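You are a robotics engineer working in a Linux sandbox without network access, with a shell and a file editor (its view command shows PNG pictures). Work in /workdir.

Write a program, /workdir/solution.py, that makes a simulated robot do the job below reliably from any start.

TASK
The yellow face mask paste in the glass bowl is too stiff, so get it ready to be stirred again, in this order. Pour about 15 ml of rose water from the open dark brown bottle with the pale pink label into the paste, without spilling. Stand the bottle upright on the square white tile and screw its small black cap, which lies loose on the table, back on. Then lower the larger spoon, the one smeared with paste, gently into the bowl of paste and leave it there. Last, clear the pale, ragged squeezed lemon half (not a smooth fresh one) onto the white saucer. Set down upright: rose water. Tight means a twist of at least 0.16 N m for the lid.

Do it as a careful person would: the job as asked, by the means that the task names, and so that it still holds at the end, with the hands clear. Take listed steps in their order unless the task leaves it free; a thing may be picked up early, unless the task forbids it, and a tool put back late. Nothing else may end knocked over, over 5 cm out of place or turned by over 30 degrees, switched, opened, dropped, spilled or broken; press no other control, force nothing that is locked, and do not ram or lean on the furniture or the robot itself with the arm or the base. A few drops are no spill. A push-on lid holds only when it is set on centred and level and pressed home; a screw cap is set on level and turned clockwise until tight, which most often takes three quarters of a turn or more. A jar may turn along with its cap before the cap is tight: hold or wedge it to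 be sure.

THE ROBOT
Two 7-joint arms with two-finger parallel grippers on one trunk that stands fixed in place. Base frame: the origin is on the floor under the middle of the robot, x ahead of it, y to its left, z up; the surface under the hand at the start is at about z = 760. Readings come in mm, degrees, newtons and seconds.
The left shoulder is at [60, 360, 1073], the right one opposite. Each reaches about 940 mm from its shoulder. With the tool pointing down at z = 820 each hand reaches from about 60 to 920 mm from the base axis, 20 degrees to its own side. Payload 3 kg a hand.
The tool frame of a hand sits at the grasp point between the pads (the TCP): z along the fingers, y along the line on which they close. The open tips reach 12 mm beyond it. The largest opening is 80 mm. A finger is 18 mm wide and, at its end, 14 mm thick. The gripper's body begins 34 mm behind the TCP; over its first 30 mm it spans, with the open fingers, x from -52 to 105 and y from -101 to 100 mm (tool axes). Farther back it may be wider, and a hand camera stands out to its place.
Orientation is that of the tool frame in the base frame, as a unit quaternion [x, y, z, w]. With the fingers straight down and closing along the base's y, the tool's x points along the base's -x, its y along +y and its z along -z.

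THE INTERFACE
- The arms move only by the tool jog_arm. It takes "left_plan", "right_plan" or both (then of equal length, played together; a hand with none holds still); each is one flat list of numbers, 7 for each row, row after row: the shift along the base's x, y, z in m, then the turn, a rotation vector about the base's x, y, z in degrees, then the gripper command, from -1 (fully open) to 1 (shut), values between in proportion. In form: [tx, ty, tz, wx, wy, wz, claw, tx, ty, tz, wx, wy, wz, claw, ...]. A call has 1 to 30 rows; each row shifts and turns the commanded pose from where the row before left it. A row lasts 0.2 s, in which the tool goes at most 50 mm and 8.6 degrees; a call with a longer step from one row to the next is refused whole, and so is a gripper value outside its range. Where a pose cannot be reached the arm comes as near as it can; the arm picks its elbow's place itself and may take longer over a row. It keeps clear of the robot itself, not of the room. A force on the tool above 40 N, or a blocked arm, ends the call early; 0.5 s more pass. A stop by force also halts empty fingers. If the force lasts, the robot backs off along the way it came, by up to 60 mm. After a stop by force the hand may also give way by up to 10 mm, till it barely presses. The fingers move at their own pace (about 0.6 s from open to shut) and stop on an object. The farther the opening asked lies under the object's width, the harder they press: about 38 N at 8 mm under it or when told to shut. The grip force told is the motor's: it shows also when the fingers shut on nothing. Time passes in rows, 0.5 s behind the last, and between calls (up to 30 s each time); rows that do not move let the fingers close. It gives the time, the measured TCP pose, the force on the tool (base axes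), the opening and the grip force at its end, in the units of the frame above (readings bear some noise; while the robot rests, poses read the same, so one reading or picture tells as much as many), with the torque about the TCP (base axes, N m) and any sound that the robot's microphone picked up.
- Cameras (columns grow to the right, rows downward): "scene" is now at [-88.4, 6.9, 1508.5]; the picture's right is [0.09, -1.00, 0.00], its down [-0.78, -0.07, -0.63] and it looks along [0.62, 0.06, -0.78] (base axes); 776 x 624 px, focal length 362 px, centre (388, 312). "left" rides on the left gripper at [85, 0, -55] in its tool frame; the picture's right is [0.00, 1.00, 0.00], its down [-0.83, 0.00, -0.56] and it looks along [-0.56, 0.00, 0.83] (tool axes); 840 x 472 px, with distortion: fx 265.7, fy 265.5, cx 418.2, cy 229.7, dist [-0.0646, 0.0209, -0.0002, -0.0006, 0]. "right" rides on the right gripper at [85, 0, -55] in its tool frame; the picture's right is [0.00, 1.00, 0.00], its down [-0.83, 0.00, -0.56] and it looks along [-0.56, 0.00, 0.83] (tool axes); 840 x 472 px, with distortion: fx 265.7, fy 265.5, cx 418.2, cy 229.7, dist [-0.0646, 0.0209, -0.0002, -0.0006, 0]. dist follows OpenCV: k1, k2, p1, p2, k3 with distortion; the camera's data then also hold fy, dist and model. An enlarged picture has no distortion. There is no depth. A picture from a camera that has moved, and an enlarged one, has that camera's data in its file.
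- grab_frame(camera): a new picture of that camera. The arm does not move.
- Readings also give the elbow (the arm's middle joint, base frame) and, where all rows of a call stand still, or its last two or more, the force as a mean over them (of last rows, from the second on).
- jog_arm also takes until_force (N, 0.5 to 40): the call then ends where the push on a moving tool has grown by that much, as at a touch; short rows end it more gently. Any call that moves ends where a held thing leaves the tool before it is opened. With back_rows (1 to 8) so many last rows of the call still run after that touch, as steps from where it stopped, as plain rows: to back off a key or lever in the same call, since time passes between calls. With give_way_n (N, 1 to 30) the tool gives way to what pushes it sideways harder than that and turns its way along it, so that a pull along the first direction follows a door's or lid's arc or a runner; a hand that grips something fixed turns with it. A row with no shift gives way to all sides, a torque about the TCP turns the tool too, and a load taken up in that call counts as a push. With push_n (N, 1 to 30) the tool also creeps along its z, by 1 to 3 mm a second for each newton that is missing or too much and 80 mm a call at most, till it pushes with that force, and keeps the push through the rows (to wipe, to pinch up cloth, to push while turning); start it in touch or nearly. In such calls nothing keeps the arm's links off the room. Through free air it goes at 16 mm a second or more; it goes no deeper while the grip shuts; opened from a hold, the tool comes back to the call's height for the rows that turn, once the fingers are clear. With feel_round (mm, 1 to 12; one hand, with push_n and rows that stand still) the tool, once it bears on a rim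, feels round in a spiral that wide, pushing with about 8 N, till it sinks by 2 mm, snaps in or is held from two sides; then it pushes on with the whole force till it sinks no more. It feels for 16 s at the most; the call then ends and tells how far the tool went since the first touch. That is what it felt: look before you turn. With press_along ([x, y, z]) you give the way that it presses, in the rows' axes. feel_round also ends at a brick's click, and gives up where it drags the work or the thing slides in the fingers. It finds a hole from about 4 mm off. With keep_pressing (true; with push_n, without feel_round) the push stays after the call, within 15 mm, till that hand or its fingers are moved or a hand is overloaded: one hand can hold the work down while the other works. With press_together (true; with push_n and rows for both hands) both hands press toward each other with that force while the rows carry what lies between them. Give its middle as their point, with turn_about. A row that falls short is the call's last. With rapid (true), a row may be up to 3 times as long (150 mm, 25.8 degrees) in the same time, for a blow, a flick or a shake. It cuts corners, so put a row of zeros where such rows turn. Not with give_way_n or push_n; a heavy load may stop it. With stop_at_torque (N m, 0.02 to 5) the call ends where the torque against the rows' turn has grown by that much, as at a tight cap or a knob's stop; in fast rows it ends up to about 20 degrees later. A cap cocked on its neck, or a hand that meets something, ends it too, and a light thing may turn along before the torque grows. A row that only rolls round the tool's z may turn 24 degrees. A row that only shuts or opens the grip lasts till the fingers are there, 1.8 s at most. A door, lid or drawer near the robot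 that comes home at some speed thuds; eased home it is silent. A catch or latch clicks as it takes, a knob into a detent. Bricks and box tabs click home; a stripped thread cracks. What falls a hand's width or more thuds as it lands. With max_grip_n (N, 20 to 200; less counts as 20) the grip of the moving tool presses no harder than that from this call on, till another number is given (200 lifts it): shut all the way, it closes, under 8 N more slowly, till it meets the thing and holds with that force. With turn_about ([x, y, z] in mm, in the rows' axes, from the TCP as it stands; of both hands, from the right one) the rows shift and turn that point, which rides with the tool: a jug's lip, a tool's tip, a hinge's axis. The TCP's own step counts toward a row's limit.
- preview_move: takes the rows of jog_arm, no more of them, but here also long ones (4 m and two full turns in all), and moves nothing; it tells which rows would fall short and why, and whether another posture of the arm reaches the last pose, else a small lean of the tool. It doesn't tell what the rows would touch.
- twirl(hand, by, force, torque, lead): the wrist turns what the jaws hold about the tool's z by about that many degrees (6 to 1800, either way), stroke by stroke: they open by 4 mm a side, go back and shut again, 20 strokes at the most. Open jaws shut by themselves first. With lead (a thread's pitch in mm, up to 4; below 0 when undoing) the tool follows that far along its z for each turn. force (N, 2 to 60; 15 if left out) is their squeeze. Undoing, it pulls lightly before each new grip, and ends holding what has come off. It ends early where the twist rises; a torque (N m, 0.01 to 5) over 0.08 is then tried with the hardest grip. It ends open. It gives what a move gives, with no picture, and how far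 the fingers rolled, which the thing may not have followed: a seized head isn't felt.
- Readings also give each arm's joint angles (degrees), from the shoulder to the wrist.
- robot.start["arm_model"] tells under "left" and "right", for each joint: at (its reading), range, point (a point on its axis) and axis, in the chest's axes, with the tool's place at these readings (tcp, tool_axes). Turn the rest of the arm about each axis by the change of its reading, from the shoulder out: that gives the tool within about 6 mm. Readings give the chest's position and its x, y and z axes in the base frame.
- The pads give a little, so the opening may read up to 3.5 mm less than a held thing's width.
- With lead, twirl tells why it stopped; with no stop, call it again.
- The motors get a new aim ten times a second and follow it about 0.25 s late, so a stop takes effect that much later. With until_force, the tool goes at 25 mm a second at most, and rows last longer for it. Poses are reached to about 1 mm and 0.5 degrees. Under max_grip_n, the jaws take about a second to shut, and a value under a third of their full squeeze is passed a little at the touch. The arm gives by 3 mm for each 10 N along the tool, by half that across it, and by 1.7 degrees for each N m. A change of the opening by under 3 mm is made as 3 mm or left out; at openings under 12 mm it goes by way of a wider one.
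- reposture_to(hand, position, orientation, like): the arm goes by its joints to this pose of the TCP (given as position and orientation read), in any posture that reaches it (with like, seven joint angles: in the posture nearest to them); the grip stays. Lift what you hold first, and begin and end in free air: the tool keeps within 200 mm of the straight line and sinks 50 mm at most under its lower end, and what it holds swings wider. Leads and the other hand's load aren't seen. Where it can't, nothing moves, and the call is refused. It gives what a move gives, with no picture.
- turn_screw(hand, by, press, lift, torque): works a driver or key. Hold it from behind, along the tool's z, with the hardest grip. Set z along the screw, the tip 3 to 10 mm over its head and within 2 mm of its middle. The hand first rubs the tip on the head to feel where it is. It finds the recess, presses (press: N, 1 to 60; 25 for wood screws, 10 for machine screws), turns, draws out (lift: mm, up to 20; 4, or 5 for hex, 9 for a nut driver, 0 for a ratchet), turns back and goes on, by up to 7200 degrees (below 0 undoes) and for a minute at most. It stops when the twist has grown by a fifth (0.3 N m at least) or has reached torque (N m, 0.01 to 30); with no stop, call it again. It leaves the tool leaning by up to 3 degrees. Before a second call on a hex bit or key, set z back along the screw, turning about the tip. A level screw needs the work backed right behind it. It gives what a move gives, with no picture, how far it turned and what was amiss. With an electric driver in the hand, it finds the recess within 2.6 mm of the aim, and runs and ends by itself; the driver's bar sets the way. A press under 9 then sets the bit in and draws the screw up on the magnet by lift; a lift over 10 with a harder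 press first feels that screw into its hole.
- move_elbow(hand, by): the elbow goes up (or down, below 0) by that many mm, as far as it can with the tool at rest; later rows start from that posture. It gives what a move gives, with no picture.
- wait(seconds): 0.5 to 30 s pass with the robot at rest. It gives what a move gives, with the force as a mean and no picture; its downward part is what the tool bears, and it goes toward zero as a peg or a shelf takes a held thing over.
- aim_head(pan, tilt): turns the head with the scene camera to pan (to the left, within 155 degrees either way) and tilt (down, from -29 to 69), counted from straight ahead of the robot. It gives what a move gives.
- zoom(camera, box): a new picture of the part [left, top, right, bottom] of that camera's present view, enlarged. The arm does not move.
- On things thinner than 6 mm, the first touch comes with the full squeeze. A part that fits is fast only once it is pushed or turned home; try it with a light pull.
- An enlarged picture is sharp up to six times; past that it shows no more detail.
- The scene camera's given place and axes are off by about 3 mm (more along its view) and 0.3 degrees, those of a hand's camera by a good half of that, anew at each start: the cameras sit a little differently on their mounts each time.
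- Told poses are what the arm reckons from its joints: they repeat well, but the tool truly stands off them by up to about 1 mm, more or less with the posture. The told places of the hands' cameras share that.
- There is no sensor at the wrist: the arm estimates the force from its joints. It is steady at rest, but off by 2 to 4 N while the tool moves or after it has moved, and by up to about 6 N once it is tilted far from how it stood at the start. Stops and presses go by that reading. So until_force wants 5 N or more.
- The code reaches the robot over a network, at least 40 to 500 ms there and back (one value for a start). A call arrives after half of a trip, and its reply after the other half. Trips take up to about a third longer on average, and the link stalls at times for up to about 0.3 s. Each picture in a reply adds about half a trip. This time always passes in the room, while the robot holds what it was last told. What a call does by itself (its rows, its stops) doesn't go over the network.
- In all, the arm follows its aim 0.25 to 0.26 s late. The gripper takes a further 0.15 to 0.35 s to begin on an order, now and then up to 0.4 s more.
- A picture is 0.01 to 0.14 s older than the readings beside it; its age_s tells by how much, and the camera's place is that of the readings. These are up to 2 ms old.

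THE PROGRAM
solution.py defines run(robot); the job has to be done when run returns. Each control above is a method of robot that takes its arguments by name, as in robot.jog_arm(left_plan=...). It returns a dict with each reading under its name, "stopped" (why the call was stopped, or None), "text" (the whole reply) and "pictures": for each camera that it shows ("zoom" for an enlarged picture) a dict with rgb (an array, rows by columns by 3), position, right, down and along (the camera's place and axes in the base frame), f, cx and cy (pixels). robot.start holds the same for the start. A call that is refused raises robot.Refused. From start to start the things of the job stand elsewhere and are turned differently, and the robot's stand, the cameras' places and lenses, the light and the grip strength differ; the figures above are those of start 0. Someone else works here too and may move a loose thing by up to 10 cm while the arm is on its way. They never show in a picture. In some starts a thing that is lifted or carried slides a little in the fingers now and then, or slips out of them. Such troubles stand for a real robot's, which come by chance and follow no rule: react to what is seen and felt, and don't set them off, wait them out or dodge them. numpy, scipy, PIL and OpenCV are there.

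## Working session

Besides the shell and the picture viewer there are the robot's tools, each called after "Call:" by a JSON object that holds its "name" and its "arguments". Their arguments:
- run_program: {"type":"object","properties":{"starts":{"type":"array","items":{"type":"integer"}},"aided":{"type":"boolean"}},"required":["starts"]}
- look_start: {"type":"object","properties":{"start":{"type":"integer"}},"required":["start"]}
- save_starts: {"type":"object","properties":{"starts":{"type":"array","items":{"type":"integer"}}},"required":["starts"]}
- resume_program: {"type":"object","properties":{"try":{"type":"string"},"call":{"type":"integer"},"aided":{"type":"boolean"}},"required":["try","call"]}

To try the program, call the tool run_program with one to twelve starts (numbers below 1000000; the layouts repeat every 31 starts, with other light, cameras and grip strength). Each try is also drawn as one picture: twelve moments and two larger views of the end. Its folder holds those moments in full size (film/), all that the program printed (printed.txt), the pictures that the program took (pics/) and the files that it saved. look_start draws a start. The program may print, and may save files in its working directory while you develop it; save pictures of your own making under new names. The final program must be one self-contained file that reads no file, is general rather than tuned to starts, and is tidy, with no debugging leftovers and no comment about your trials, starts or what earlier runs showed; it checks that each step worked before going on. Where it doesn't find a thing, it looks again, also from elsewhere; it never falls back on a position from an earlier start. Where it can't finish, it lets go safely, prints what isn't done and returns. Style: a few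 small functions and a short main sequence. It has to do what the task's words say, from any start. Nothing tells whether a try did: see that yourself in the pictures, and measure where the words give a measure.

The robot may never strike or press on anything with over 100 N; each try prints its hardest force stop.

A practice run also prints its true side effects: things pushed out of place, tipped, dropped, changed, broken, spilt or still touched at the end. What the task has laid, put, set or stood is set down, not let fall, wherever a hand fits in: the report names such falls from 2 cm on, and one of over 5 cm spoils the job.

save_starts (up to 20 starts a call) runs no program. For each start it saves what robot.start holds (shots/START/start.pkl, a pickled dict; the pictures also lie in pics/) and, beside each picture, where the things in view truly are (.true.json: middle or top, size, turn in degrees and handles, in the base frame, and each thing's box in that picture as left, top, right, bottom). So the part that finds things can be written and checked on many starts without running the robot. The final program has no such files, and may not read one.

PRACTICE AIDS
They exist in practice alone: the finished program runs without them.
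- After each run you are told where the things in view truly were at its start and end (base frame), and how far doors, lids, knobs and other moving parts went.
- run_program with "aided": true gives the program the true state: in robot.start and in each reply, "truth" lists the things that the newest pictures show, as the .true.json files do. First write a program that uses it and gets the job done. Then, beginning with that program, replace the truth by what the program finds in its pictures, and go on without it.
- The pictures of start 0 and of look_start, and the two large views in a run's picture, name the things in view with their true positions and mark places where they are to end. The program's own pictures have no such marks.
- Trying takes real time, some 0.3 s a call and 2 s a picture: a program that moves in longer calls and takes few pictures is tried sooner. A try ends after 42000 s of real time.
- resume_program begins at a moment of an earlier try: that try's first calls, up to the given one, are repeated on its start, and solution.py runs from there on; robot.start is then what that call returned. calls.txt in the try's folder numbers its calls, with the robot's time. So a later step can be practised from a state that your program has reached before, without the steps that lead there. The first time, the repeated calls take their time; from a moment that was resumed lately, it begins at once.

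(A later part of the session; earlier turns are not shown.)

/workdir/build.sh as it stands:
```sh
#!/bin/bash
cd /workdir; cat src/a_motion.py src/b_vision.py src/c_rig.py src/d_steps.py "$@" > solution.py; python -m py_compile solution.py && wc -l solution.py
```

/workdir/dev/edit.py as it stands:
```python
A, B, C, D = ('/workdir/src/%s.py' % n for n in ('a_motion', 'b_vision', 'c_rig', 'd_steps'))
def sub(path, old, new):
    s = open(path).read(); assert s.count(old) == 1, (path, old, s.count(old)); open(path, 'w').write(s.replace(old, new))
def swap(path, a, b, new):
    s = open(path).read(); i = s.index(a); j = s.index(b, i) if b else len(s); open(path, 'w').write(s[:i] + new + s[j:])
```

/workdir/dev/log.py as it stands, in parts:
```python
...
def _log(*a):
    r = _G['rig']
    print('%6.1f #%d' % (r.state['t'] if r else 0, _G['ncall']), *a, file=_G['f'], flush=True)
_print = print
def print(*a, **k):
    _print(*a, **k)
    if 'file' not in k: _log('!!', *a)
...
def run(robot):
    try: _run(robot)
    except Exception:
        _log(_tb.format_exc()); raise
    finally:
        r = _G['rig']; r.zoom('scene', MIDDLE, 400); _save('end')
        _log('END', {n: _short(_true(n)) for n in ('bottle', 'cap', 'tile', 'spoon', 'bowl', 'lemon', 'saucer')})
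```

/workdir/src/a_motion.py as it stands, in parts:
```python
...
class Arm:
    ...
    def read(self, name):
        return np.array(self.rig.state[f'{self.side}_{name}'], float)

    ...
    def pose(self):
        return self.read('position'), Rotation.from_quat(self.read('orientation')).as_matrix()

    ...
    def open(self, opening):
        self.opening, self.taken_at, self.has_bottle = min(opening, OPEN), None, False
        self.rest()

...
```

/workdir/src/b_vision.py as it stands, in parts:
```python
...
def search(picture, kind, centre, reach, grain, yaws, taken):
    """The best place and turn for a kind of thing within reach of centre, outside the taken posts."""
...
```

```bash
cd /workdir && cat > dev/sum.py <<'E'
import glob,re,sys
import numpy as np
for d in sorted(glob.glob('runs/%s_*'%sys.argv[1]),key=lambda s:int(s.split('start')[1])):
    L=open(d+'/log.txt').read().split('\n'); n=int(d.split('start')[1])
    dep=[float(l.split()[-1]) for l in L if 'DEPTH' in l]; dep=np.reshape(dep[:len(dep)//3*3],(-1,3)).mean(1)
    ang=[l.split('ANGLE')[1].split()[0] for l in L if 'ANGLE' in l]
    tw=[float(l.split('twist')[1].split()[0]) for l in L if 'stroke angle' in l]
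    capz=[re.search(r'cap .*? z \[\S+ (\S+)\]',l) for l in L if 'stroke angle' in l]
    sc={}
    for l in L:
        m=re.search(r'see ([a-z ]+) (scene|left|right) reach 25 \[.*?\] (\S+)(?: err \[ *(\S+) +(\S+?) *\])?',l)
        if m and m[1]!='empty bowl':
            k=m[1][:3]+('S' if m[2]=='scene' else 'H'); e=np.hypot(float(m[4]),float(m[5])) if m[4] else 0
            sc.setdefault(k,[]).append((float(m[3]),e))
    least=dict(bot=.4,cap=.42,bow=.42,til=.6,sau=.6,spo=.55,lem=.68)
    weak=['%s:%.2f/%.0f'%(k,min(v)[0],max(e for s,e in v)) for k,v in sc.items() if min(v)[0]<least[k[:3]]+.12 or max(e for s,e in v)>(14 if k[-1]=='S' else 4.5)]
    H=[l.split('HANDLE')[1] for l in L if 'HANDLE' in l]
    print('== %d (L%d)'%(n,n%31),'ml %.1f'%((dep[-1]-dep[0])*1.164) if len(dep) else '',dep.round(1).tolist(),*ang,'| strokes',len(tw),tw[-3:],'free<=%.2f'%max([t for t in tw if t<0.25]+[0]),capz and capz[-1] and capz[-1][1],'|',*H,'|',*weak)
    for l in L:
        if any(w in l for w in ('!!','MOVED','sound','heard','fall short','Error')) or 'stopped' in l and 'as much as was asked' not in l:
            if 'Done.' not in l: print('     ',re.sub(r'\.0\b','',l)[:int(sys.argv[2]) if len(sys.argv)>2 else 150])
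E
```

```text
(no output)
```

Call:
{"name": "run_program", "arguments": {"starts": [31,85,88,72,90,70,66,75,86,80], "aided": true}}

```text
start 31: the program crashed; ended at 33 s after 24 calls; force stops 0; side effects: none; picture: runs/024_start31/film.png
truly, at the start (base frame, mm): rose water bottle middle [430.0, -94.0, 811.0], turned 88.0 degrees; glass mixing bowl middle [782.0, -180.0, 784.0], turned 173.0 degrees; white test tile middle [605.0, -195.0, 763.0], turned -4.0 degrees; dessert spoon middle [550.0, 265.0, 767.0], turned -158.0 degrees; squeezed lemon half middle [618.0, 75.0, 775.0]; saucer middle [738.0, 216.0, 770.0], turned -84.0 degrees; teaspoon middle [485.0, -485.0, 767.0], turned 98.0 degrees; fresh lemon half middle [785.0, -405.0, 774.0]; lid middle [355.0, -505.0, 841.0], turned 110.0 degrees; lid middle [440.0, -40.0, 770.0], turned 90.0 degrees; dial middle [465.0, 435.0, 808.0], turned to 0.0 degrees (shut 0.0, open 355.0); cornflour tub middle [355.0, -505.0, 801.0], turned 110.0 degrees
truly, at the end (base frame, mm): rose water bottle middle [430.0, -94.0, 811.0], turned 88.0 degrees; glass mixing bowl middle [782.0, -180.0, 784.0], turned 173.0 degrees; white test tile middle [605.0, -195.0, 763.0], turned -4.0 degrees; dessert spoon middle [550.0, 265.0, 767.0], turned -158.0 degrees; squeezed lemon half middle [618.0, 75.0, 775.0]; saucer middle [738.0, 216.0, 770.0], turned -84.0 degrees; lid middle [440.0, -40.0, 770.0], turned 90.0 degrees; dial middle [465.0, 435.0, 808.0], turned to 0.0 degrees (shut 0.0, open 355.0); kitchen timer middle [465.0, 435.0, 777.0], turned 70.0 degrees; teaspoon middle [485.0, -485.0, 767.0], turned 98.0 degrees; lid middle [615.0, 550.0, 842.0], turned 90.0 degrees; lid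 middle [355.0, -505.0, 841.0], turned 110.0 degrees; kitchen scale middle [415.0, 585.0, 769.0], turned 90.0 degrees; cornflour tub middle [355.0, -505.0, 801.0], turned 110.0 degrees; small glass jar middle [615.0, 550.0, 803.0], turned 90.0 degrees; empty glass bowl middle [625.0, 425.0, 784.0], turned 90.0 degrees
truly, parts that move: dial turns from 0 (shut) to 355 (open) degrees: 0 at the start, 0 to 0 on the way, 0 at the end; kitchen scale tare button slides from 0 (shut) to 2 (open) mm: -0 at the start, -0 to -0 on the way, -0 at the end
Traceback (most recent call last):
  File "solution.py", line 1162, in run
    try: _run(robot)
         ~~~~^^^^^^^
  File "solution.py", line 1057, in run
    while remaining and attempt(rig, remaining[0]):
                        ~~~~~~~^^^^^^^^^^^^^^^^^^^
  File "solution.py", line 1047, in attempt
    STEPS[name](rig)
    ~~~~~~~~~~~^^^^^
  File "solution.py", line 1158, in _g
    _log('==== STEP', k); f(rig); _log('==== done', k)
                          ~^^^^^
  File "solution.py", line 809, in pour
    take_bottle(rig)
    ~~~~~~~~~~~^^^^^
  File "solution.py", line 775, in take_bottle
    grip_bottle(rig, sequels)
    ~~~~~~~~~~~^^^^^^^^^^^^^^
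  File "solution.py", line 736, in grip_bottle
    arm, (hold, *_) = approach(rig, 'bottle', plan, 2)
                      ~~~~~~~~^^^^^^^^^^^^^^^^^^^^^^^^
  File "solution.py", line 670, in approach
    before, now = rig.seen[name], rig.locate(name, arm.side)
                                  ~~~~~~~~~~^^^^^^^^^^^^^^^^
  File "solution.py", line 592, in locate
    sight = self.inspect(name, camera, place)
  File "solution.py", line 575, in inspect
    return detect(self.zoom(camera, place, kind.extent + 30, kind.height), name, place, 25)
  File "solution.py", line 1116, in detect
    cam = 'scene' if picture['position'][2] > 1400 else min((_G['rig'].left, _G['rig'].right), key=lambda a: np.linalg.norm(a.lens['position'] - picture['position'])).side
                                                        ~~~^^^^^^^^^^^^^^^^^^^^^^^^^^^^^^^^^^^^^^^^^^^^^^^^^^^^^^^^^^^^^^^^^^^^^^^^^^^^^^^^^^^^^^^^^^^^^^^^^^^^^^^^^^^
  File "solution.py", line 1116, in <lambda>
    cam = 'scene' if picture['position'][2] > 1400 else min((_G['rig'].left, _G['rig'].right), key=lambda a: np.linalg.norm(a.lens['position'] - picture['position'])).side
                                                                                                                            ^^^^^^
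AttributeError: 'Arm' object has no attribute 'lens'

start 85: the program crashed; ended at 41 s after 24 calls; force stops 0; side effects: none; picture: runs/024_start85/film.png
truly, at the start (base frame, mm): rose water bottle middle [782.0, -244.0, 811.0], turned 168.0 degrees; glass mixing bowl middle [890.0, -108.0, 784.0], turned 101.0 degrees; white test tile middle [577.0, -199.0, 763.0], turned -39.0 degrees; dessert spoon middle [527.0, 173.0, 767.0], turned 8.0 degrees; squeezed lemon half middle [718.0, 75.0, 775.0]; saucer middle [911.0, 164.0, 770.0], turned 6.0 degrees; lid middle [455.0, -505.0, 841.0], turned 110.0 degrees; lid middle [540.0, -40.0, 770.0], turned 90.0 degrees; cornflour tub middle [455.0, -505.0, 801.0], turned 110.0 degrees; dial middle [565.0, 435.0, 808.0], turned to 0.0 degrees (shut 0.0, open 355.0); teaspoon middle [585.0, -485.0, 767.0], turned 98.0 degrees
truly, at the end (base frame, mm): rose water bottle middle [782.0, -244.0, 811.0], turned 168.0 degrees; glass mixing bowl middle [890.0, -108.0, 784.0], turned 101.0 degrees; white test tile middle [577.0, -199.0, 763.0], turned -39.0 degrees; dessert spoon middle [527.0, 173.0, 767.0], turned 8.0 degrees; squeezed lemon half middle [718.0, 75.0, 775.0]; saucer middle [911.0, 164.0, 770.0], turned 6.0 degrees; fresh lemon half middle [885.0, -405.0, 774.0]; fresh lemon half middle [905.0, -495.0, 773.0]; teaspoon middle [585.0, -485.0, 767.0], turned 98.0 degrees; lemon juicer middle [710.0, -600.0, 797.0], turned 120.0 degrees; dial middle [565.0, 435.0, 808.0], turned to 0.0 degrees (shut 0.0, open 355.0); lemon middle [900.0, -610.0, 788.0], turned 160.0 degrees; lid middle [455.0, -505.0, 841.0], turned 110.0 degrees; kitchen timer middle [565.0, 435.0, 777.0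], turned 70.0 degrees; lid middle [575.0, -635.0, 829.0], turned 130.0 degrees; cornflour tub middle [455.0, -505.0, 801.0], turned 110.0 degrees
truly, parts that move: dial turns from 0 (shut) to 355 (open) degrees: 0 at the start, 0 to 0 on the way, 0 at the end; kitchen scale tare button slides from 0 (shut) to 2 (open) mm: -0 at the start, -0 to -0 on the way, -0 at the end
Traceback (most recent call last):
  File "solution.py", line 1162, in run
    try: _run(robot)
         ~~~~^^^^^^^
  File "solution.py", line 1057, in run
    while remaining and attempt(rig, remaining[0]):
                        ~~~~~~~^^^^^^^^^^^^^^^^^^^
  File "solution.py", line 1047, in attempt
    STEPS[name](rig)
    ~~~~~~~~~~~^^^^^
  File "solution.py", line 1158, in _g
    _log('==== STEP', k); f(rig); _log('==== done', k)
                          ~^^^^^
  File "solution.py", line 809, in pour
    take_bottle(rig)
    ~~~~~~~~~~~^^^^^
  File "solution.py", line 775, in take_bottle
    grip_bottle(rig, sequels)
    ~~~~~~~~~~~^^^^^^^^^^^^^^
  File "solution.py", line 736, in grip_bottle
    arm, (hold, *_) = approach(rig, 'bottle', plan, 2)
                      ~~~~~~~~^^^^^^^^^^^^^^^^^^^^^^^^
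  File "solution.py", line 670, in approach
    before, now = rig.seen[name], rig.locate(name, arm.side)
                                  ~~~~~~~~~~^^^^^^^^^^^^^^^^
  File "solution.py", line 592, in locate
    sight = self.inspect(name, camera, place)
  File "solution.py", line 575, in inspect
    return detect(self.zoom(camera, place, kind.extent + 30, kind.height), name, place, 25)
  File "solution.py", line 1116, in detect
    cam = 'scene' if picture['position'][2] > 1400 else min((_G['rig'].left, _G['rig'].right), key=lambda a: np.linalg.norm(a.lens['position'] - picture['position'])).side
                                                        ~~~^^^^^^^^^^^^^^^^^^^^^^^^^^^^^^^^^^^^^^^^^^^^^^^^^^^^^^^^^^^^^^^^^^^^^^^^^^^^^^^^^^^^^^^^^^^^^^^^^^^^^^^^^^^
  File "solution.py", line 1116, in <lambda>
    cam = 'scene' if picture['position'][2] > 1400 else min((_G['rig'].left, _G['rig'].right), key=lambda a: np.linalg.norm(a.lens['position'] - picture['position'])).side
                                                                                                                            ^^^^^^
AttributeError: 'Arm' object has no attribute 'lens'

start 88: the program crashed; ended at 32 s after 23 calls; force stops 0; side effects: none; picture: runs/024_start88/film.png
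truly, at the start (base frame, mm): rose water bottle middle [638.0, -123.0, 811.0], turned -58.0 degrees; glass mixing bowl middle [852.0, 36.0, 784.0], turned -81.0 degrees; white test tile middle [540.0, -251.0, 763.0], turned 130.0 degrees; dessert spoon middle [470.0, 289.0, 767.0], turned -75.0 degrees; squeezed lemon half middle [668.0, 125.0, 775.0]; saucer middle [923.0, 356.0, 770.0], turned -59.0 degrees; lid middle [405.0, -455.0, 841.0], turned 110.0 degrees; lid middle [490.0, 10.0, 770.0], turned 90.0 degrees; cornflour tub middle [405.0, -455.0, 801.0], turned 110.0 degrees; teaspoon middle [535.0, -435.0, 767.0], turned 98.0 degrees; lid middle [410.0, -575.0, 852.0], turned 125.0 degrees
truly, at the end (base frame, mm): rose water bottle middle [638.0, -123.0, 811.0], turned -58.0 degrees; glass mixing bowl middle [852.0, 36.0, 784.0], turned -81.0 degrees; white test tile middle [540.0, -251.0, 763.0], turned 130.0 degrees; dessert spoon middle [470.0, 289.0, 767.0], turned -75.0 degrees; squeezed lemon half middle [668.0, 125.0, 775.0]; saucer middle [923.0, 356.0, 770.0], turned -59.0 degrees; lid middle [490.0, 10.0, 770.0], turned 90.0 degrees; dial middle [515.0, 485.0, 808.0], turned to 0.0 degrees (shut 0.0, open 355.0); kitchen timer middle [515.0, 485.0, 777.0], turned 70.0 degrees; fresh lemon half middle [835.0, -355.0, 774.0]; kitchen scale middle [465.0, 635.0, 769.0], turned 90.0 degrees; lid middle [665.0, 600.0, 842.0], turned 90.0 degrees; teaspoon middle [535.0, -435.0, 767.0], turned 98.0 degrees; empty glass bowl middle [675.0, 475.0, 784.0], turned 90.0 degrees; small glass jar middle [665.0, 600.0, 803.0], turned 90.0 degrees; kitchen scale tare button middle [551.0, 690.0, 779.0], slid to -0.0 (shut 0.0, open 2.0)
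truly, parts that move: dial turns from 0 (shut) to 355 (open) degrees: 0 at the start, 0 to 0 on the way, 0 at the end; kitchen scale tare button slides from 0 (shut) to 2 (open) mm: -0 at the start, -0 to -0 on the way, -0 at the end
Traceback (most recent call last):
  File "solution.py", line 1162, in run
    try: _run(robot)
         ~~~~^^^^^^^
  File "solution.py", line 1057, in run
    while remaining and attempt(rig, remaining[0]):
                        ~~~~~~~^^^^^^^^^^^^^^^^^^^
  File "solution.py", line 1047, in attempt
    STEPS[name](rig)
    ~~~~~~~~~~~^^^^^
  File "solution.py", line 1158, in _g
    _log('==== STEP', k); f(rig); _log('==== done', k)
                          ~^^^^^
  File "solution.py", line 809, in pour
    take_bottle(rig)
    ~~~~~~~~~~~^^^^^
  File "solution.py", line 775, in take_bottle
    grip_bottle(rig, sequels)
    ~~~~~~~~~~~^^^^^^^^^^^^^^
  File "solution.py", line 736, in grip_bottle
    arm, (hold, *_) = approach(rig, 'bottle', plan, 2)
                      ~~~~~~~~^^^^^^^^^^^^^^^^^^^^^^^^
  File "solution.py", line 670, in approach
    before, now = rig.seen[name], rig.locate(name, arm.side)
                                  ~~~~~~~~~~^^^^^^^^^^^^^^^^
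  File "solution.py", line 592, in locate
    sight = self.inspect(name, camera, place)
  File "solution.py", line 575, in inspect
    return detect(self.zoom(camera, place, kind.extent + 30, kind.height), name, place, 25)
  File "solution.py", line 1116, in detect
    cam = 'scene' if picture['position'][2] > 1400 else min((_G['rig'].left, _G['rig'].right), key=lambda a: np.linalg.norm(a.lens['position'] - picture['position'])).side
                                                        ~~~^^^^^^^^^^^^^^^^^^^^^^^^^^^^^^^^^^^^^^^^^^^^^^^^^^^^^^^^^^^^^^^^^^^^^^^^^^^^^^^^^^^^^^^^^^^^^^^^^^^^^^^^^^^
  File "solution.py", line 1116, in <lambda>
    cam = 'scene' if picture['position'][2] > 1400 else min((_G['rig'].left, _G['rig'].right), key=lambda a: np.linalg.norm(a.lens['position'] - picture['position'])).side
                                                                                                                            ^^^^^^
AttributeError: 'Arm' object has no attribute 'lens'

start 72: the program crashed; ended at 42 s after 23 calls; force stops 0; side effects: none; picture: runs/024_start72/film.png
truly, at the start (base frame, mm): rose water bottle middle [789.0, -266.0, 811.0], turned 94.0 degrees; glass mixing bowl middle [658.0, -287.0, 784.0], turned -80.0 degrees; white test tile middle [495.0, -322.0, 763.0], turned -6.0 degrees; dessert spoon middle [507.0, -2.0, 767.0], turned 145.0 degrees; squeezed lemon half middle [718.0, -24.0, 775.0]; saucer middle [736.0, 158.0, 770.0], turned -156.0 degrees; lid middle [455.0, -605.0, 841.0], turned 110.0 degrees; lid middle [540.0, -140.0, 770.0], turned 90.0 degrees; cornflour tub middle [455.0, -605.0, 801.0], turned 110.0 degrees; teaspoon middle [585.0, -585.0, 767.0], turned 98.0 degrees;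 dial middle [565.0, 335.0, 808.0], turned to 0.0 degrees (shut 0.0, open 355.0); lid middle [460.0, -725.0, 852.0], turned 125.0 degrees; kitchen timer middle [565.0, 335.0, 777.0], turned 70.0 degrees
truly, at the end (base frame, mm): rose water bottle middle [789.0, -266.0, 811.0], turned 94.0 degrees; glass mixing bowl middle [658.0, -287.0, 784.0], turned -80.0 degrees; white test tile middle [495.0, -322.0, 763.0], turned -6.0 degrees; dessert spoon middle [507.0, -2.0, 767.0], turned 145.0 degrees; squeezed lemon half middle [718.0, -24.0, 775.0]; saucer middle [736.0, 158.0, 770.0], turned -156.0 degrees; lid middle [540.0, -140.0, 770.0], turned 90.0 degrees; dial middle [565.0, 335.0, 808.0], turned to 0.0 degrees (shut 0.0, open 355.0); kitchen scale middle [515.0, 485.0, 769.0], turned 90.0 degrees; fresh lemon half middle [885.0, -505.0, 774.0]; kitchen timer middle [565.0, 335.0, 777.0], turned 70.0 degrees; kitchen scale tare button middle [601.0, 540.0, 779.0], slid to -0.0 (shut 0.0, open 2.0); lid middle [715.0, 450.0, 842.0], turned 90.0 degrees; teaspoon middle [585.0, -585.0, 767.0], turned 98.0 degrees
truly, parts that move: dial turns from 0 (shut) to 355 (open) degrees: 0 at the start, 0 to 0 on the way, 0 at the end; kitchen scale tare button slides from 0 (shut) to 2 (open) mm: -0 at the start, -0 to -0 on the way, -0 at the end
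Traceback (most recent call last):
  File "solution.py", line 1162, in run
    try: _run(robot)
         ~~~~^^^^^^^
  File "solution.py", line 1057, in run
    while remaining and attempt(rig, remaining[0]):
                        ~~~~~~~^^^^^^^^^^^^^^^^^^^
  File "solution.py", line 1047, in attempt
    STEPS[name](rig)
    ~~~~~~~~~~~^^^^^
  File "solution.py", line 1158, in _g
    _log('==== STEP', k); f(rig); _log('==== done', k)
                          ~^^^^^
  File "solution.py", line 809, in pour
    take_bottle(rig)
    ~~~~~~~~~~~^^^^^
  File "solution.py", line 775, in take_bottle
    grip_bottle(rig, sequels)
    ~~~~~~~~~~~^^^^^^^^^^^^^^
  File "solution.py", line 736, in grip_bottle
    arm, (hold, *_) = approach(rig, 'bottle', plan, 2)
                      ~~~~~~~~^^^^^^^^^^^^^^^^^^^^^^^^
  File "solution.py", line 670, in approach
    before, now = rig.seen[name], rig.locate(name, arm.side)
                                  ~~~~~~~~~~^^^^^^^^^^^^^^^^
  File "solution.py", line 592, in locate
    sight = self.inspect(name, camera, place)
  File "solution.py", line 575, in inspect
    return detect(self.zoom(camera, place, kind.extent + 30, kind.height), name, place, 25)
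  File "solution.py", line 1116, in detect
    cam = 'scene' if picture['position'][2] > 1400 else min((_G['rig'].left, _G['rig'].right), key=lambda a: np.linalg.norm(a.lens['position'] - picture['position'])).side
                                                        ~~~^^^^^^^^^^^^^^^^^^^^^^^^^^^^^^^^^^^^^^^^^^^^^^^^^^^^^^^^^^^^^^^^^^^^^^^^^^^^^^^^^^^^^^^^^^^^^^^^^^^^^^^^^^^
  File "solution.py", line 1116, in <lambda>
    cam = 'scene' if picture['position'][2] > 1400 else min((_G['rig'].left, _G['rig'].right), key=lambda a: np.linalg.norm(a.lens['position'] - picture['position'])).side
                                                                                                                            ^^^^^^
AttributeError: 'Arm' object has no attribute 'lens'

start 90: the program crashed; ended at 34 s after 24 calls; force stops 0; side effects: none; picture: runs/024_start90/film.png
truly, at the start (base frame, mm): rose water bottle middle [731.0, -128.0, 811.0], turned -5.0 degrees; glass mixing bowl middle [826.0, -197.0, 784.0], turned -93.0 degrees; white test tile middle [479.0, -354.0, 763.0], turned 69.0 degrees; dessert spoon middle [439.0, 103.0, 767.0], turned 123.0 degrees; squeezed lemon half middle [668.0, -25.0, 775.0]; saucer middle [885.0, 9.0, 770.0], turned 178.0 degrees; lid middle [490.0, -140.0, 770.0], turned 90.0 degrees; lid middle [405.0, -605.0, 841.0], turned 110.0 degrees; dial middle [515.0, 335.0, 808.0], turned to 0.0 degrees (shut 0.0, open 355.0); kitchen timer middle [515.0, 335.0, 777.0], turned 70.0 degrees; teaspoon middle [535.0, -585.0, 767.0], turned 98.0 degrees; cornflour tub middle [405.0, -605.0, 801.0], turned 110.0 degrees
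truly, at the end (base frame, mm): rose water bottle middle [731.0, -128.0, 811.0], turned -5.0 degrees; glass mixing bowl middle [826.0, -197.0, 784.0], turned -93.0 degrees; white test tile middle [479.0, -354.0, 763.0], turned 69.0 degrees; dessert spoon middle [439.0, 103.0, 767.0], turned 123.0 degrees; squeezed lemon half middle [668.0, -25.0, 775.0]; saucer middle [885.0, 9.0, 770.0], turned 178.0 degrees; lid middle [490.0, -140.0, 770.0], turned 90.0 degrees; dial middle [515.0, 335.0, 808.0], turned to 0.0 degrees (shut 0.0, open 355.0); kitchen scale middle [465.0, 485.0, 769.0], turned 90.0 degrees; kitchen timer middle [515.0, 335.0, 777.0], turned 70.0 degrees; lid middle [665.0, 450.0, 842.0], turned 90.0 degrees; kitchen scale tare button middle [551.0, 540.0, 779.0], slid to -0.0 (shut 0.0, open 2.0); small glass jar middle [665.0, 450.0, 803.0], turned 90.0 degrees
truly, parts that move: dial turns from 0 (shut) to 355 (open) degrees: 0 at the start, 0 to 0 on the way, 0 at the end; kitchen scale tare button slides from 0 (shut) to 2 (open) mm: -0 at the start, -0 to -0 on the way, -0 at the end
Traceback (most recent call last):
  File "solution.py", line 1162, in run
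    try: _run(robot)
         ~~~~^^^^^^^
  File "solution.py", line 1057, in run
    while remaining and attempt(rig, remaining[0]):
                        ~~~~~~~^^^^^^^^^^^^^^^^^^^
  File "solution.py", line 1047, in attempt
    STEPS[name](rig)
    ~~~~~~~~~~~^^^^^
  File "solution.py", line 1158, in _g
    _log('==== STEP', k); f(rig); _log('==== done', k)
                          ~^^^^^
  File "solution.py", line 809, in pour
    take_bottle(rig)
    ~~~~~~~~~~~^^^^^
  File "solution.py", line 775, in take_bottle
    grip_bottle(rig, sequels)
    ~~~~~~~~~~~^^^^^^^^^^^^^^
  File "solution.py", line 736, in grip_bottle
    arm, (hold, *_) = approach(rig, 'bottle', plan, 2)
                      ~~~~~~~~^^^^^^^^^^^^^^^^^^^^^^^^
  File "solution.py", line 670, in approach
    before, now = rig.seen[name], rig.locate(name, arm.side)
                                  ~~~~~~~~~~^^^^^^^^^^^^^^^^
  File "solution.py", line 592, in locate
    sight = self.inspect(name, camera, place)
  File "solution.py", line 575, in inspect
    return detect(self.zoom(camera, place, kind.extent + 30, kind.height), name, place, 25)
  File "solution.py", line 1116, in detect
    cam = 'scene' if picture['position'][2] > 1400 else min((_G['rig'].left, _G['rig'].right), key=lambda a: np.linalg.norm(a.lens['position'] - picture['position'])).side
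                                                        ~~~^^^^^^^^^^^^^^^^^^^^^^^^^^^^^^^^^^^^^^^^^^^^^^^^^^^^^^^^^^^^^^^^^^^^^^^^^^^^^^^^^^^^^^^^^^^^^^^^^^^^^^^^^^^
  File "solution.py", line 1116, in <lambda>
    cam = 'scene' if picture['position'][2] > 1400 else min((_G['rig'].left, _G['rig'].right), key=lambda a: np.linalg.norm(a.lens['position'] - picture['position'])).side
                                                                                                                            ^^^^^^
AttributeError: 'Arm' object has no attribute 'lens'

start 70: the program crashed; ended at 39 s after 26 calls; force stops 0; side effects: none; picture: runs/024_start70/film.png
truly, at the start (base frame, mm): rose water bottle middle [589.0, -31.0, 811.0], turned -142.0 degrees; glass mixing bowl middle [830.0, -14.0, 784.0], turned -128.0 degrees; white test tile middle [467.0, -246.0, 763.0], turned 138.0 degrees; dessert spoon middle [373.0, 185.0, 767.0], turned -172.0 degrees; squeezed lemon half middle [568.0, 125.0, 775.0]; saucer middle [753.0, 207.0, 770.0], turned 67.0 degrees; empty glass bowl middle [575.0, 475.0, 784.0], turned 90.0 degrees; lid middle [565.0, 600.0, 842.0], turned 90.0 degrees; dial middle [415.0, 485.0, 808.0], turned to 0.0 degrees (shut 0.0, open 355.0); fresh lemon half middle [735.0, -355.0, 774.0]; kitchen timer middle [415.0, 485.0, 777.0], turned 70.0 degrees; small glass jar middle [565.0, 600.0, 803.0], turned 90.0 degrees; fresh lemon half middle [756.0, -445.0, 773.0]; pink sponge middle [750.0, 595.0, 776.0]; teaspoon middle [435.0, -435.0, 767.0], turned 98.0 degrees
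truly, at the end (base frame, mm): rose water bottle middle [589.0, -31.0, 811.0], turned -142.0 degrees; glass mixing bowl middle [830.0, -14.0, 784.0], turned -128.0 degrees; white test tile middle [467.0, -246.0, 763.0], turned 138.0 degrees; dessert spoon middle [373.0, 185.0, 767.0], turned -172.0 degrees; squeezed lemon half middle [568.0, 125.0, 775.0]; saucer middle [753.0, 207.0, 770.0], turned 67.0 degrees; lid middle [390.0, 10.0, 770.0], turned 90.0 degrees; dial middle [415.0, 485.0, 808.0], turned to 0.0 degrees (shut 0.0, open 355.0); kitchen timer middle [415.0, 485.0, 777.0], turned 70.0 degrees; lid middle [565.0, 600.0, 842.0], turned 90.0 degrees; empty glass bowl middle [575.0, 475.0, 784.0], turned 90.0 degrees; small glass jar middle [565.0, 600.0, 803.0], turned 90.0 degrees; kitchen scale middle [365.0, 635.0, 769.0], turned 90.0 degrees; kitchen scale tare button middle [451.0, 690.0, 779.0], slid to -0.0 (shut 0.0, open 2.0); fresh lemon half middle [735.0, -355.0, 774.0]
truly, parts that move: dial turns from 0 (shut) to 355 (open) degrees: 0 at the start, 0 to 0 on the way, 0 at the end; kitchen scale tare button slides from 0 (shut) to 2 (open) mm: -0 at the start, -0 to -0 on the way, -0 at the end
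Traceback (most recent call last):
  File "solution.py", line 1162, in run
    try: _run(robot)
         ~~~~^^^^^^^
  File "solution.py", line 1057, in run
    while remaining and attempt(rig, remaining[0]):
                        ~~~~~~~^^^^^^^^^^^^^^^^^^^
  File "solution.py", line 1047, in attempt
    STEPS[name](rig)
    ~~~~~~~~~~~^^^^^
  File "solution.py", line 1158, in _g
    _log('==== STEP', k); f(rig); _log('==== done', k)
                          ~^^^^^
  File "solution.py", line 809, in pour
    take_bottle(rig)
    ~~~~~~~~~~~^^^^^
  File "solution.py", line 775, in take_bottle
    grip_bottle(rig, sequels)
    ~~~~~~~~~~~^^^^^^^^^^^^^^
  File "solution.py", line 736, in grip_bottle
    arm, (hold, *_) = approach(rig, 'bottle', plan, 2)
                      ~~~~~~~~^^^^^^^^^^^^^^^^^^^^^^^^
  File "solution.py", line 670, in approach
    before, now = rig.seen[name], rig.locate(name, arm.side)
                                  ~~~~~~~~~~^^^^^^^^^^^^^^^^
  File "solution.py", line 592, in locate
    sight = self.inspect(name, camera, place)
  File "solution.py", line 575, in inspect
    return detect(self.zoom(camera, place, kind.extent + 30, kind.height), name, place, 25)
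  File "solution.py", line 1116, in detect
    cam = 'scene' if picture['position'][2] > 1400 else min((_G['rig'].left, _G['rig'].right), key=lambda a: np.linalg.norm(a.lens['position'] - picture['position'])).side
                                                        ~~~^^^^^^^^^^^^^^^^^^^^^^^^^^^^^^^^^^^^^^^^^^^^^^^^^^^^^^^^^^^^^^^^^^^^^^^^^^^^^^^^^^^^^^^^^^^^^^^^^^^^^^^^^^^
  File "solution.py", line 1116, in <lambda>
    cam = 'scene' if picture['position'][2] > 1400 else min((_G['rig'].left, _G['rig'].right), key=lambda a: np.linalg.norm(a.lens['position'] - picture['position'])).side
                                                                                                                            ^^^^^^
AttributeError: 'Arm' object has no attribute 'lens'

start 66: the program crashed; ended at 33 s after 24 calls; force stops 0; side effects: none; picture: runs/024_start66/film.png
truly, at the start (base frame, mm): rose water bottle middle [730.0, -258.0, 811.0], turned -19.0 degrees; glass mixing bowl middle [792.0, -62.0, 784.0], turned -26.0 degrees; white test tile middle [569.0, -188.0, 763.0], turned -46.0 degrees; dessert spoon middle [511.0, 309.0, 767.0], turned -128.0 degrees; squeezed lemon half middle [718.0, 126.0, 775.0]; saucer middle [949.0, 341.0, 770.0], turned 124.0 degrees; lid middle [455.0, -455.0, 841.0], turned 110.0 degrees; teaspoon middle [585.0, -435.0, 767.0], turned 98.0 degrees; lid middle [540.0, 10.0, 770.0], turned 90.0 degrees; cornflour tub middle [455.0, -455.0, 801.0], turned 110.0 degrees; dial middle [565.0, 485.0, 808.0], turned to 0.0 degrees (shut 0.0, open 355.0); kitchen timer middle [565.0, 485.0, 777.0], turned 70.0 degrees; lid middle [460.0, -575.0, 852.0], turned 125.0 degrees
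truly, at the end (base frame, mm): rose water bottle middle [730.0, -258.0, 811.0], turned -19.0 degrees; glass mixing bowl middle [792.0, -62.0, 784.0], turned -26.0 degrees; white test tile middle [569.0, -188.0, 763.0], turned -46.0 degrees; dessert spoon middle [511.0, 309.0, 767.0], turned -128.0 degrees; squeezed lemon half middle [718.0, 126.0, 775.0]; saucer middle [949.0, 341.0, 770.0], turned 124.0 degrees; teaspoon middle [585.0, -435.0, 767.0], turned 98.0 degrees; fresh lemon half middle [885.0, -355.0, 774.0]; lid middle [455.0, -455.0, 841.0], turned 110.0 degrees; lid middle [540.0, 10.0, 770.0], turned 90.0 degrees; cornflour tub middle [455.0, -455.0, 801.0], turned 110.0 degrees; dial middle [565.0, 485.0, 808.0], turned to 0.0 degrees (shut 0.0, open 355.0); lemon juicer middle [710.0, -550.0, 797.0], turned 120.0 degrees; fresh lemon half middle [906.0, -445.0, 773.0]; lid middle [575.0, -585.0, 829.0], turned 130.0 degrees; kitchen timer middle [565.0, 485.0, 777.0], turned 70.0 degrees
truly, parts that move: dial turns from 0 (shut) to 355 (open) degrees: 0 at the start, 0 to 0 on the way, 0 at the end
Traceback (most recent call last):
  File "solution.py", line 1162, in run
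    try: _run(robot)
         ~~~~^^^^^^^
  File "solution.py", line 1057, in run
    while remaining and attempt(rig, remaining[0]):
                        ~~~~~~~^^^^^^^^^^^^^^^^^^^
  File "solution.py", line 1047, in attempt
    STEPS[name](rig)
    ~~~~~~~~~~~^^^^^
  File "solution.py", line 1158, in _g
    _log('==== STEP', k); f(rig); _log('==== done', k)
                          ~^^^^^
  File "solution.py", line 809, in pour
    take_bottle(rig)
    ~~~~~~~~~~~^^^^^
  File "solution.py", line 775, in take_bottle
    grip_bottle(rig, sequels)
    ~~~~~~~~~~~^^^^^^^^^^^^^^
  File "solution.py", line 736, in grip_bottle
    arm, (hold, *_) = approach(rig, 'bottle', plan, 2)
                      ~~~~~~~~^^^^^^^^^^^^^^^^^^^^^^^^
  File "solution.py", line 670, in approach
    before, now = rig.seen[name], rig.locate(name, arm.side)
                                  ~~~~~~~~~~^^^^^^^^^^^^^^^^
  File "solution.py", line 592, in locate
    sight = self.inspect(name, camera, place)
  File "solution.py", line 575, in inspect
    return detect(self.zoom(camera, place, kind.extent + 30, kind.height), name, place, 25)
  File "solution.py", line 1116, in detect
    cam = 'scene' if picture['position'][2] > 1400 else min((_G['rig'].left, _G['rig'].right), key=lambda a: np.linalg.norm(a.lens['position'] - picture['position'])).side
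                                                        ~~~^^^^^^^^^^^^^^^^^^^^^^^^^^^^^^^^^^^^^^^^^^^^^^^^^^^^^^^^^^^^^^^^^^^^^^^^^^^^^^^^^^^^^^^^^^^^^^^^^^^^^^^^^^^
  File "solution.py", line 1116, in <lambda>
    cam = 'scene' if picture['position'][2] > 1400 else min((_G['rig'].left, _G['rig'].right), key=lambda a: np.linalg.norm(a.lens['position'] - picture['position'])).side
                                                                                                                            ^^^^^^
AttributeError: 'Arm' object has no attribute 'lens'

start 75: the program crashed; ended at 37 s after 24 calls; force stops 0; side effects: none; picture: runs/024_start75/film.png
truly, at the start (base frame, mm): rose water bottle middle [655.0, -112.0, 811.0], turned -118.0 degrees; glass mixing bowl middle [583.0, 106.0, 784.0], turned 90.0 degrees; white test tile middle [533.0, -128.0, 763.0], turned -38.0 degrees; dessert spoon middle [545.0, 301.0, 767.0], turned -54.0 degrees; squeezed lemon half middle [718.0, 125.0, 775.0]; saucer middle [877.0, 80.0, 770.0], turned -98.0 degrees; lid middle [540.0, 10.0, 770.0], turned 90.0 degrees; lid middle [455.0, -455.0, 841.0], turned 110.0 degrees; dial middle [565.0, 485.0, 808.0], turned to 0.0 degrees (shut 0.0, open 355.0); teaspoon middle [585.0, -435.0, 767.0], turned 98.0 degrees; kitchen timer middle [565.0, 485.0, 777.0], turned 70.0 degrees; cornflour tub middle [455.0, -455.0, 801.0], turned 110.0 degrees; empty glass bowl middle [725.0, 475.0, 784.0], turned 90.0 degrees; lid middle [715.0, 600.0, 842.0], turned 90.0 degrees; lid middle [460.0, -575.0, 852.0], turned 125.0 degrees
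truly, at the end (base frame, mm): rose water bottle middle [655.0, -112.0, 811.0], turned -118.0 degrees; glass mixing bowl middle [583.0, 106.0, 784.0], turned 90.0 degrees; white test tile middle [533.0, -128.0, 763.0], turned -38.0 degrees; dessert spoon middle [545.0, 301.0, 767.0], turned -54.0 degrees; squeezed lemon half middle [718.0, 125.0, 775.0]; saucer middle [877.0, 80.0, 770.0], turned -98.0 degrees; lid middle [540.0, 10.0, 770.0], turned 90.0 degrees; dial middle [565.0, 485.0, 808.0], turned to 0.0 degrees (shut 0.0, open 355.0); kitchen timer middle [565.0, 485.0, 777.0], turned 70.0 degrees; teaspoon middle [585.0, -435.0, 767.0], turned 98.0 degrees; kitchen scale middle [515.0, 635.0, 769.0], turned 90.0 degrees; lid middle [455.0, -455.0, 841.0], turned 110.0 degrees; lid middle [715.0, 600.0, 842.0], turned 90.0 degrees; fresh lemon half middle [885.0, -355.0, 774.0]
truly, parts that move: dial turns from 0 (shut) to 355 (open) degrees: 0 at the start, 0 to 0 on the way, 0 at the end
Traceback (most recent call last):
  File "solution.py", line 1162, in run
    try: _run(robot)
         ~~~~^^^^^^^
  File "solution.py", line 1057, in run
    while remaining and attempt(rig, remaining[0]):
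                        ~~~~~~~^^^^^^^^^^^^^^^^^^^
  File "solution.py", line 1047, in attempt
    STEPS[name](rig)
    ~~~~~~~~~~~^^^^^
  File "solution.py", line 1158, in _g
    _log('==== STEP', k); f(rig); _log('==== done', k)
                          ~^^^^^
  File "solution.py", line 809, in pour
    take_bottle(rig)
    ~~~~~~~~~~~^^^^^
  File "solution.py", line 775, in take_bottle
    grip_bottle(rig, sequels)
    ~~~~~~~~~~~^^^^^^^^^^^^^^
  File "solution.py", line 736, in grip_bottle
    arm, (hold, *_) = approach(rig, 'bottle', plan, 2)
                      ~~~~~~~~^^^^^^^^^^^^^^^^^^^^^^^^
  File "solution.py", line 670, in approach
    before, now = rig.seen[name], rig.locate(name, arm.side)
                                  ~~~~~~~~~~^^^^^^^^^^^^^^^^
  File "solution.py", line 592, in locate
    sight = self.inspect(name, camera, place)
  File "solution.py", line 575, in inspect
    return detect(self.zoom(camera, place, kind.extent + 30, kind.height), name, place, 25)
  File "solution.py", line 1116, in detect
    cam = 'scene' if picture['position'][2] > 1400 else min((_G['rig'].left, _G['rig'].right), key=lambda a: np.linalg.norm(a.lens['position'] - picture['position'])).side
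                                                        ~~~^^^^^^^^^^^^^^^^^^^^^^^^^^^^^^^^^^^^^^^^^^^^^^^^^^^^^^^^^^^^^^^^^^^^^^^^^^^^^^^^^^^^^^^^^^^^^^^^^^^^^^^^^^^
  File "solution.py", line 1116, in <lambda>
    cam = 'scene' if picture['position'][2] > 1400 else min((_G['rig'].left, _G['rig'].right), key=lambda a: np.linalg.norm(a.lens['position'] - picture['position'])).side
                                                                                                                            ^^^^^^
AttributeError: 'Arm' object has no attribute 'lens'

start 86: the program crashed; ended at 43 s after 24 calls; force stops 0; side effects: none; picture: runs/024_start86/film.png
truly, at the start (base frame, mm): rose water bottle middle [537.0, -309.0, 811.0], turned 27.0 degrees; glass mixing bowl middle [843.0, -219.0, 784.0], turned 34.0 degrees; white test tile middle [587.0, -178.0, 763.0], turned 38.0 degrees; dessert spoon middle [413.0, 21.0, 767.0], turned 151.0 degrees; squeezed lemon half middle [618.0, 25.0, 775.0]; saucer middle [582.0, 193.0, 770.0], turned -178.0 degrees; lid middle [440.0, -90.0, 770.0], turned 90.0 degrees; lid middle [355.0, -555.0, 841.0], turned 110.0 degrees; teaspoon middle [485.0, -535.0, 767.0], turned 98.0 degrees; dial middle [465.0, 385.0, 808.0], turned to 0.0 degrees (shut 0.0, open 355.0); cornflour tub middle [355.0, -555.0, 801.0], turned 110.0 degrees; kitchen timer middle [465.0, 385.0, 777.0], turned 70.0 degrees
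truly, at the end (base frame, mm): rose water bottle middle [537.0, -309.0, 811.0], turned 27.0 degrees; glass mixing bowl middle [843.0, -219.0, 784.0], turned 34.0 degrees; white test tile middle [587.0, -178.0, 763.0], turned 38.0 degrees; dessert spoon middle [413.0, 21.0, 767.0], turned 151.0 degrees; squeezed lemon half middle [618.0, 25.0, 775.0]; saucer middle [582.0, 193.0, 770.0], turned -178.0 degrees; lid middle [440.0, -90.0, 770.0], turned 90.0 degrees; teaspoon middle [485.0, -535.0, 767.0], turned 98.0 degrees; dial middle [465.0, 385.0, 808.0], turned to 0.0 degrees (shut 0.0, open 355.0); lid middle [355.0, -555.0, 841.0], turned 110.0 degrees; kitchen timer middle [465.0, 385.0, 777.0], turned 70.0 degrees; cornflour tub middle [355.0, -555.0, 801.0], turned 110.0 degrees; lid middle [615.0, 500.0, 842.0], turned 90.0 degrees; kitchen scale middle [415.0, 535.0, 769.0], turned 90.0 degrees; kitchen scale tare button middle [501.0, 590.0, 779.0], slid to -0.0 (shut 0.0, open 2.0); small glass jar middle [615.0, 500.0, 803.0], turned 90.0 degrees
truly, parts that move: dial turns from 0 (shut) to 355 (open) degrees: 0 at the start, 0 to 0 on the way, 0 at the end; kitchen scale tare button slides from 0 (shut) to 2 (open) mm: -0 at the start, -0 to -0 on the way, -0 at the end
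Traceback (most recent call last):
  File "solution.py", line 1162, in run
    try: _run(robot)
         ~~~~^^^^^^^
  File "solution.py", line 1057, in run
    while remaining and attempt(rig, remaining[0]):
                        ~~~~~~~^^^^^^^^^^^^^^^^^^^
  File "solution.py", line 1047, in attempt
    STEPS[name](rig)
    ~~~~~~~~~~~^^^^^
  File "solution.py", line 1158, in _g
    _log('==== STEP', k); f(rig); _log('==== done', k)
                          ~^^^^^
  File "solution.py", line 809, in pour
    take_bottle(rig)
    ~~~~~~~~~~~^^^^^
  File "solution.py", line 775, in take_bottle
    grip_bottle(rig, sequels)
    ~~~~~~~~~~~^^^^^^^^^^^^^^
  File "solution.py", line 736, in grip_bottle
    arm, (hold, *_) = approach(rig, 'bottle', plan, 2)
                      ~~~~~~~~^^^^^^^^^^^^^^^^^^^^^^^^
  File "solution.py", line 670, in approach
    before, now = rig.seen[name], rig.locate(name, arm.side)
                                  ~~~~~~~~~~^^^^^^^^^^^^^^^^
  File "solution.py", line 592, in locate
    sight = self.inspect(name, camera, place)
  File "solution.py", line 575, in inspect
    return detect(self.zoom(camera, place, kind.extent + 30, kind.height), name, place, 25)
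  File "solution.py", line 1116, in detect
    cam = 'scene' if picture['position'][2] > 1400 else min((_G['rig'].left, _G['rig'].right), key=lambda a: np.linalg.norm(a.lens['position'] - picture['position'])).side
                                                        ~~~^^^^^^^^^^^^^^^^^^^^^^^^^^^^^^^^^^^^^^^^^^^^^^^^^^^^^^^^^^^^^^^^^^^^^^^^^^^^^^^^^^^^^^^^^^^^^^^^^^^^^^^^^^^
  File "solution.py", line 1116, in <lambda>
    cam = 'scene' if picture['position'][2] > 1400 else min((_G['rig'].left, _G['rig'].right), key=lambda a: np.linalg.norm(a.lens['position'] - picture['position'])).side
                                                                                                                            ^^^^^^
AttributeError: 'Arm' object has no attribute 'lens'

start 80: the program crashed; ended at 33 s after 23 calls; force stops 0; side effects: none; picture: runs/024_start80/film.png
truly, at the start (base frame, mm): rose water bottle middle [691.0, -83.0, 811.0], turned -84.0 degrees; glass mixing bowl middle [676.0, -238.0, 784.0], turned 68.0 degrees; white test tile middle [419.0, -311.0, 763.0], turned 157.0 degrees; dessert spoon middle [354.0, 216.0, 767.0], turned -55.0 degrees; squeezed lemon half middle [568.0, 25.0, 775.0]; saucer middle [814.0, 116.0, 770.0], turned -167.0 degrees; empty glass bowl middle [575.0, 375.0, 784.0], turned 90.0 degrees; lid middle [390.0, -90.0, 770.0], turned 90.0 degrees; teaspoon middle [435.0, -535.0, 767.0], turned 98.0 degrees; fresh lemon half middle [735.0, -455.0, 774.0]; lid middle [565.0, 500.0, 842.0], turned 90.0 degrees; lid middle [305.0, -555.0, 841.0], turned 110.0 degrees; dial middle [415.0, 385.0, 808.0], turned to 0.0 degrees (shut 0.0, open 355.0); cornflour tub middle [305.0, -555.0, 801.0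], turned 110.0 degrees; kitchen timer middle [415.0, 385.0, 777.0], turned 70.0 degrees; small glass jar middle [565.0, 500.0, 803.0], turned 90.0 degrees
truly, at the end (base frame, mm): rose water bottle middle [691.0, -83.0, 811.0], turned -84.0 degrees; glass mixing bowl middle [676.0, -238.0, 784.0], turned 68.0 degrees; white test tile middle [419.0, -311.0, 763.0], turned 157.0 degrees; dessert spoon middle [354.0, 216.0, 767.0], turned -55.0 degrees; squeezed lemon half middle [568.0, 25.0, 775.0]; saucer middle [814.0, 116.0, 770.0], turned -167.0 degrees; dial middle [415.0, 385.0, 808.0], turned to 0.0 degrees (shut 0.0, open 355.0); lid middle [565.0, 500.0, 842.0], turned 90.0 degrees; lid middle [390.0, -90.0, 770.0], turned 90.0 degrees; kitchen timer middle [415.0, 385.0, 777.0], turned 70.0 degrees; kitchen scale middle [365.0, 535.0, 769.0], turned 90.0 degrees; small glass jar middle [565.0, 500.0, 803.0], turned 90.0 degrees; kitchen scale tare button middle [451.0, 590.0, 779.0], slid to -0.0 (shut 0.0, open 2.0); empty glass bowl middle [575.0, 375.0, 784.0], turned 90.0 degrees
truly, parts that move: dial turns from 0 (shut) to 355 (open) degrees: 0 at the start, 0 to 0 on the way, 0 at the end; kitchen scale tare button slides from 0 (shut) to 2 (open) mm: -0 at the start, -0 to -0 on the way, -0 at the end
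Traceback (most recent call last):
  File "solution.py", line 1162, in run
    try: _run(robot)
         ~~~~^^^^^^^
  File "solution.py", line 1057, in run
    while remaining and attempt(rig, remaining[0]):
                        ~~~~~~~^^^^^^^^^^^^^^^^^^^
  File "solution.py", line 1047, in attempt
    STEPS[name](rig)
    ~~~~~~~~~~~^^^^^
  File "solution.py", line 1158, in _g
    _log('==== STEP', k); f(rig); _log('==== done', k)
                          ~^^^^^
  File "solution.py", line 809, in pour
    take_bottle(rig)
    ~~~~~~~~~~~^^^^^
  File "solution.py", line 775, in take_bottle
    grip_bottle(rig, sequels)
    ~~~~~~~~~~~^^^^^^^^^^^^^^
  File "solution.py", line 736, in grip_bottle
    arm, (hold, *_) = approach(rig, 'bottle', plan, 2)
                      ~~~~~~~~^^^^^^^^^^^^^^^^^^^^^^^^
  File "solution.py", line 670, in approach
    before, now = rig.seen[name], rig.locate(name, arm.side)
                                  ~~~~~~~~~~^^^^^^^^^^^^^^^^
  File "solution.py", line 592, in locate
    sight = self.inspect(name, camera, place)
  File "solution.py", line 575, in inspect
    return detect(self.zoom(camera, place, kind.extent + 30, kind.height), name, place, 25)
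  File "solution.py", line 1116, in detect
    cam = 'scene' if picture['position'][2] > 1400 else min((_G['rig'].left, _G['rig'].right), key=lambda a: np.linalg.norm(a.lens['position'] - picture['position'])).side
                                                        ~~~^^^^^^^^^^^^^^^^^^^^^^^^^^^^^^^^^^^^^^^^^^^^^^^^^^^^^^^^^^^^^^^^^^^^^^^^^^^^^^^^^^^^^^^^^^^^^^^^^^^^^^^^^^^
  File "solution.py", line 1116, in <lambda>
    cam = 'scene' if picture['position'][2] > 1400 else min((_G['rig'].left, _G['rig'].right), key=lambda a: np.linalg.norm(a.lens['position'] - picture['position'])).side
                                                                                                                            ^^^^^^
AttributeError: 'Arm' object has no attribute 'lens'
```

```bash
cd /workdir && python dev/sum.py 024
```

```text
== 31 (L0)  [] | strokes 0 [] free<=0.00 [] | |
      AttributeError: 'Arm' object has no attribute 'lens'
== 66 (L4)  [] | strokes 0 [] free<=0.00 [] | |
      AttributeError: 'Arm' object has no attribute 'lens'
== 70 (L8)  [] | strokes 0 [] free<=0.00 [] | |
      AttributeError: 'Arm' object has no attribute 'lens'
== 72 (L10)  [] | strokes 0 [] free<=0.00 [] | |
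      AttributeError: 'Arm' object has no attribute 'lens'
== 75 (L13)  [] | strokes 0 [] free<=0.00 [] | |
      AttributeError: 'Arm' object has no attribute 'lens'
== 80 (L18)  [] | strokes 0 [] free<=0.00 [] | |
      AttributeError: 'Arm' object has no attribute 'lens'
== 85 (L23)  [] | strokes 0 [] free<=0.00 [] | |
      AttributeError: 'Arm' object has no attribute 'lens'
== 86 (L24)  [] | strokes 0 [] free<=0.00 [] | |
      AttributeError: 'Arm' object has no attribute 'lens'
== 88 (L26)  [] | strokes 0 [] free<=0.00 [] | | spoS:0.64/7
      AttributeError: 'Arm' object has no attribute 'lens'
== 90 (L28)  [] | strokes 0 [] free<=0.00 [] | |
      AttributeError: 'Arm' object has no attribute 'lens'
```

```bash
cd /workdir && python - <<'E'
exec(open('/workdir/dev/edit.py').read())
L='/workdir/dev/log.py'
sub(L,"a.lens['position']","a.pose[0] + a.pose[1] @ (85, 0, -55)")
sub(L,"        _log(_tb.format_exc()); raise","        _log(_tb.format_exc()); _print('CRASH', _tb.format_exc()[-120:])")
E
./build.sh dev/log.py; rm -rf runs/024_*/*.pkl runs/0[01]*/*.pkl
```

```text
1167 solution.py
```

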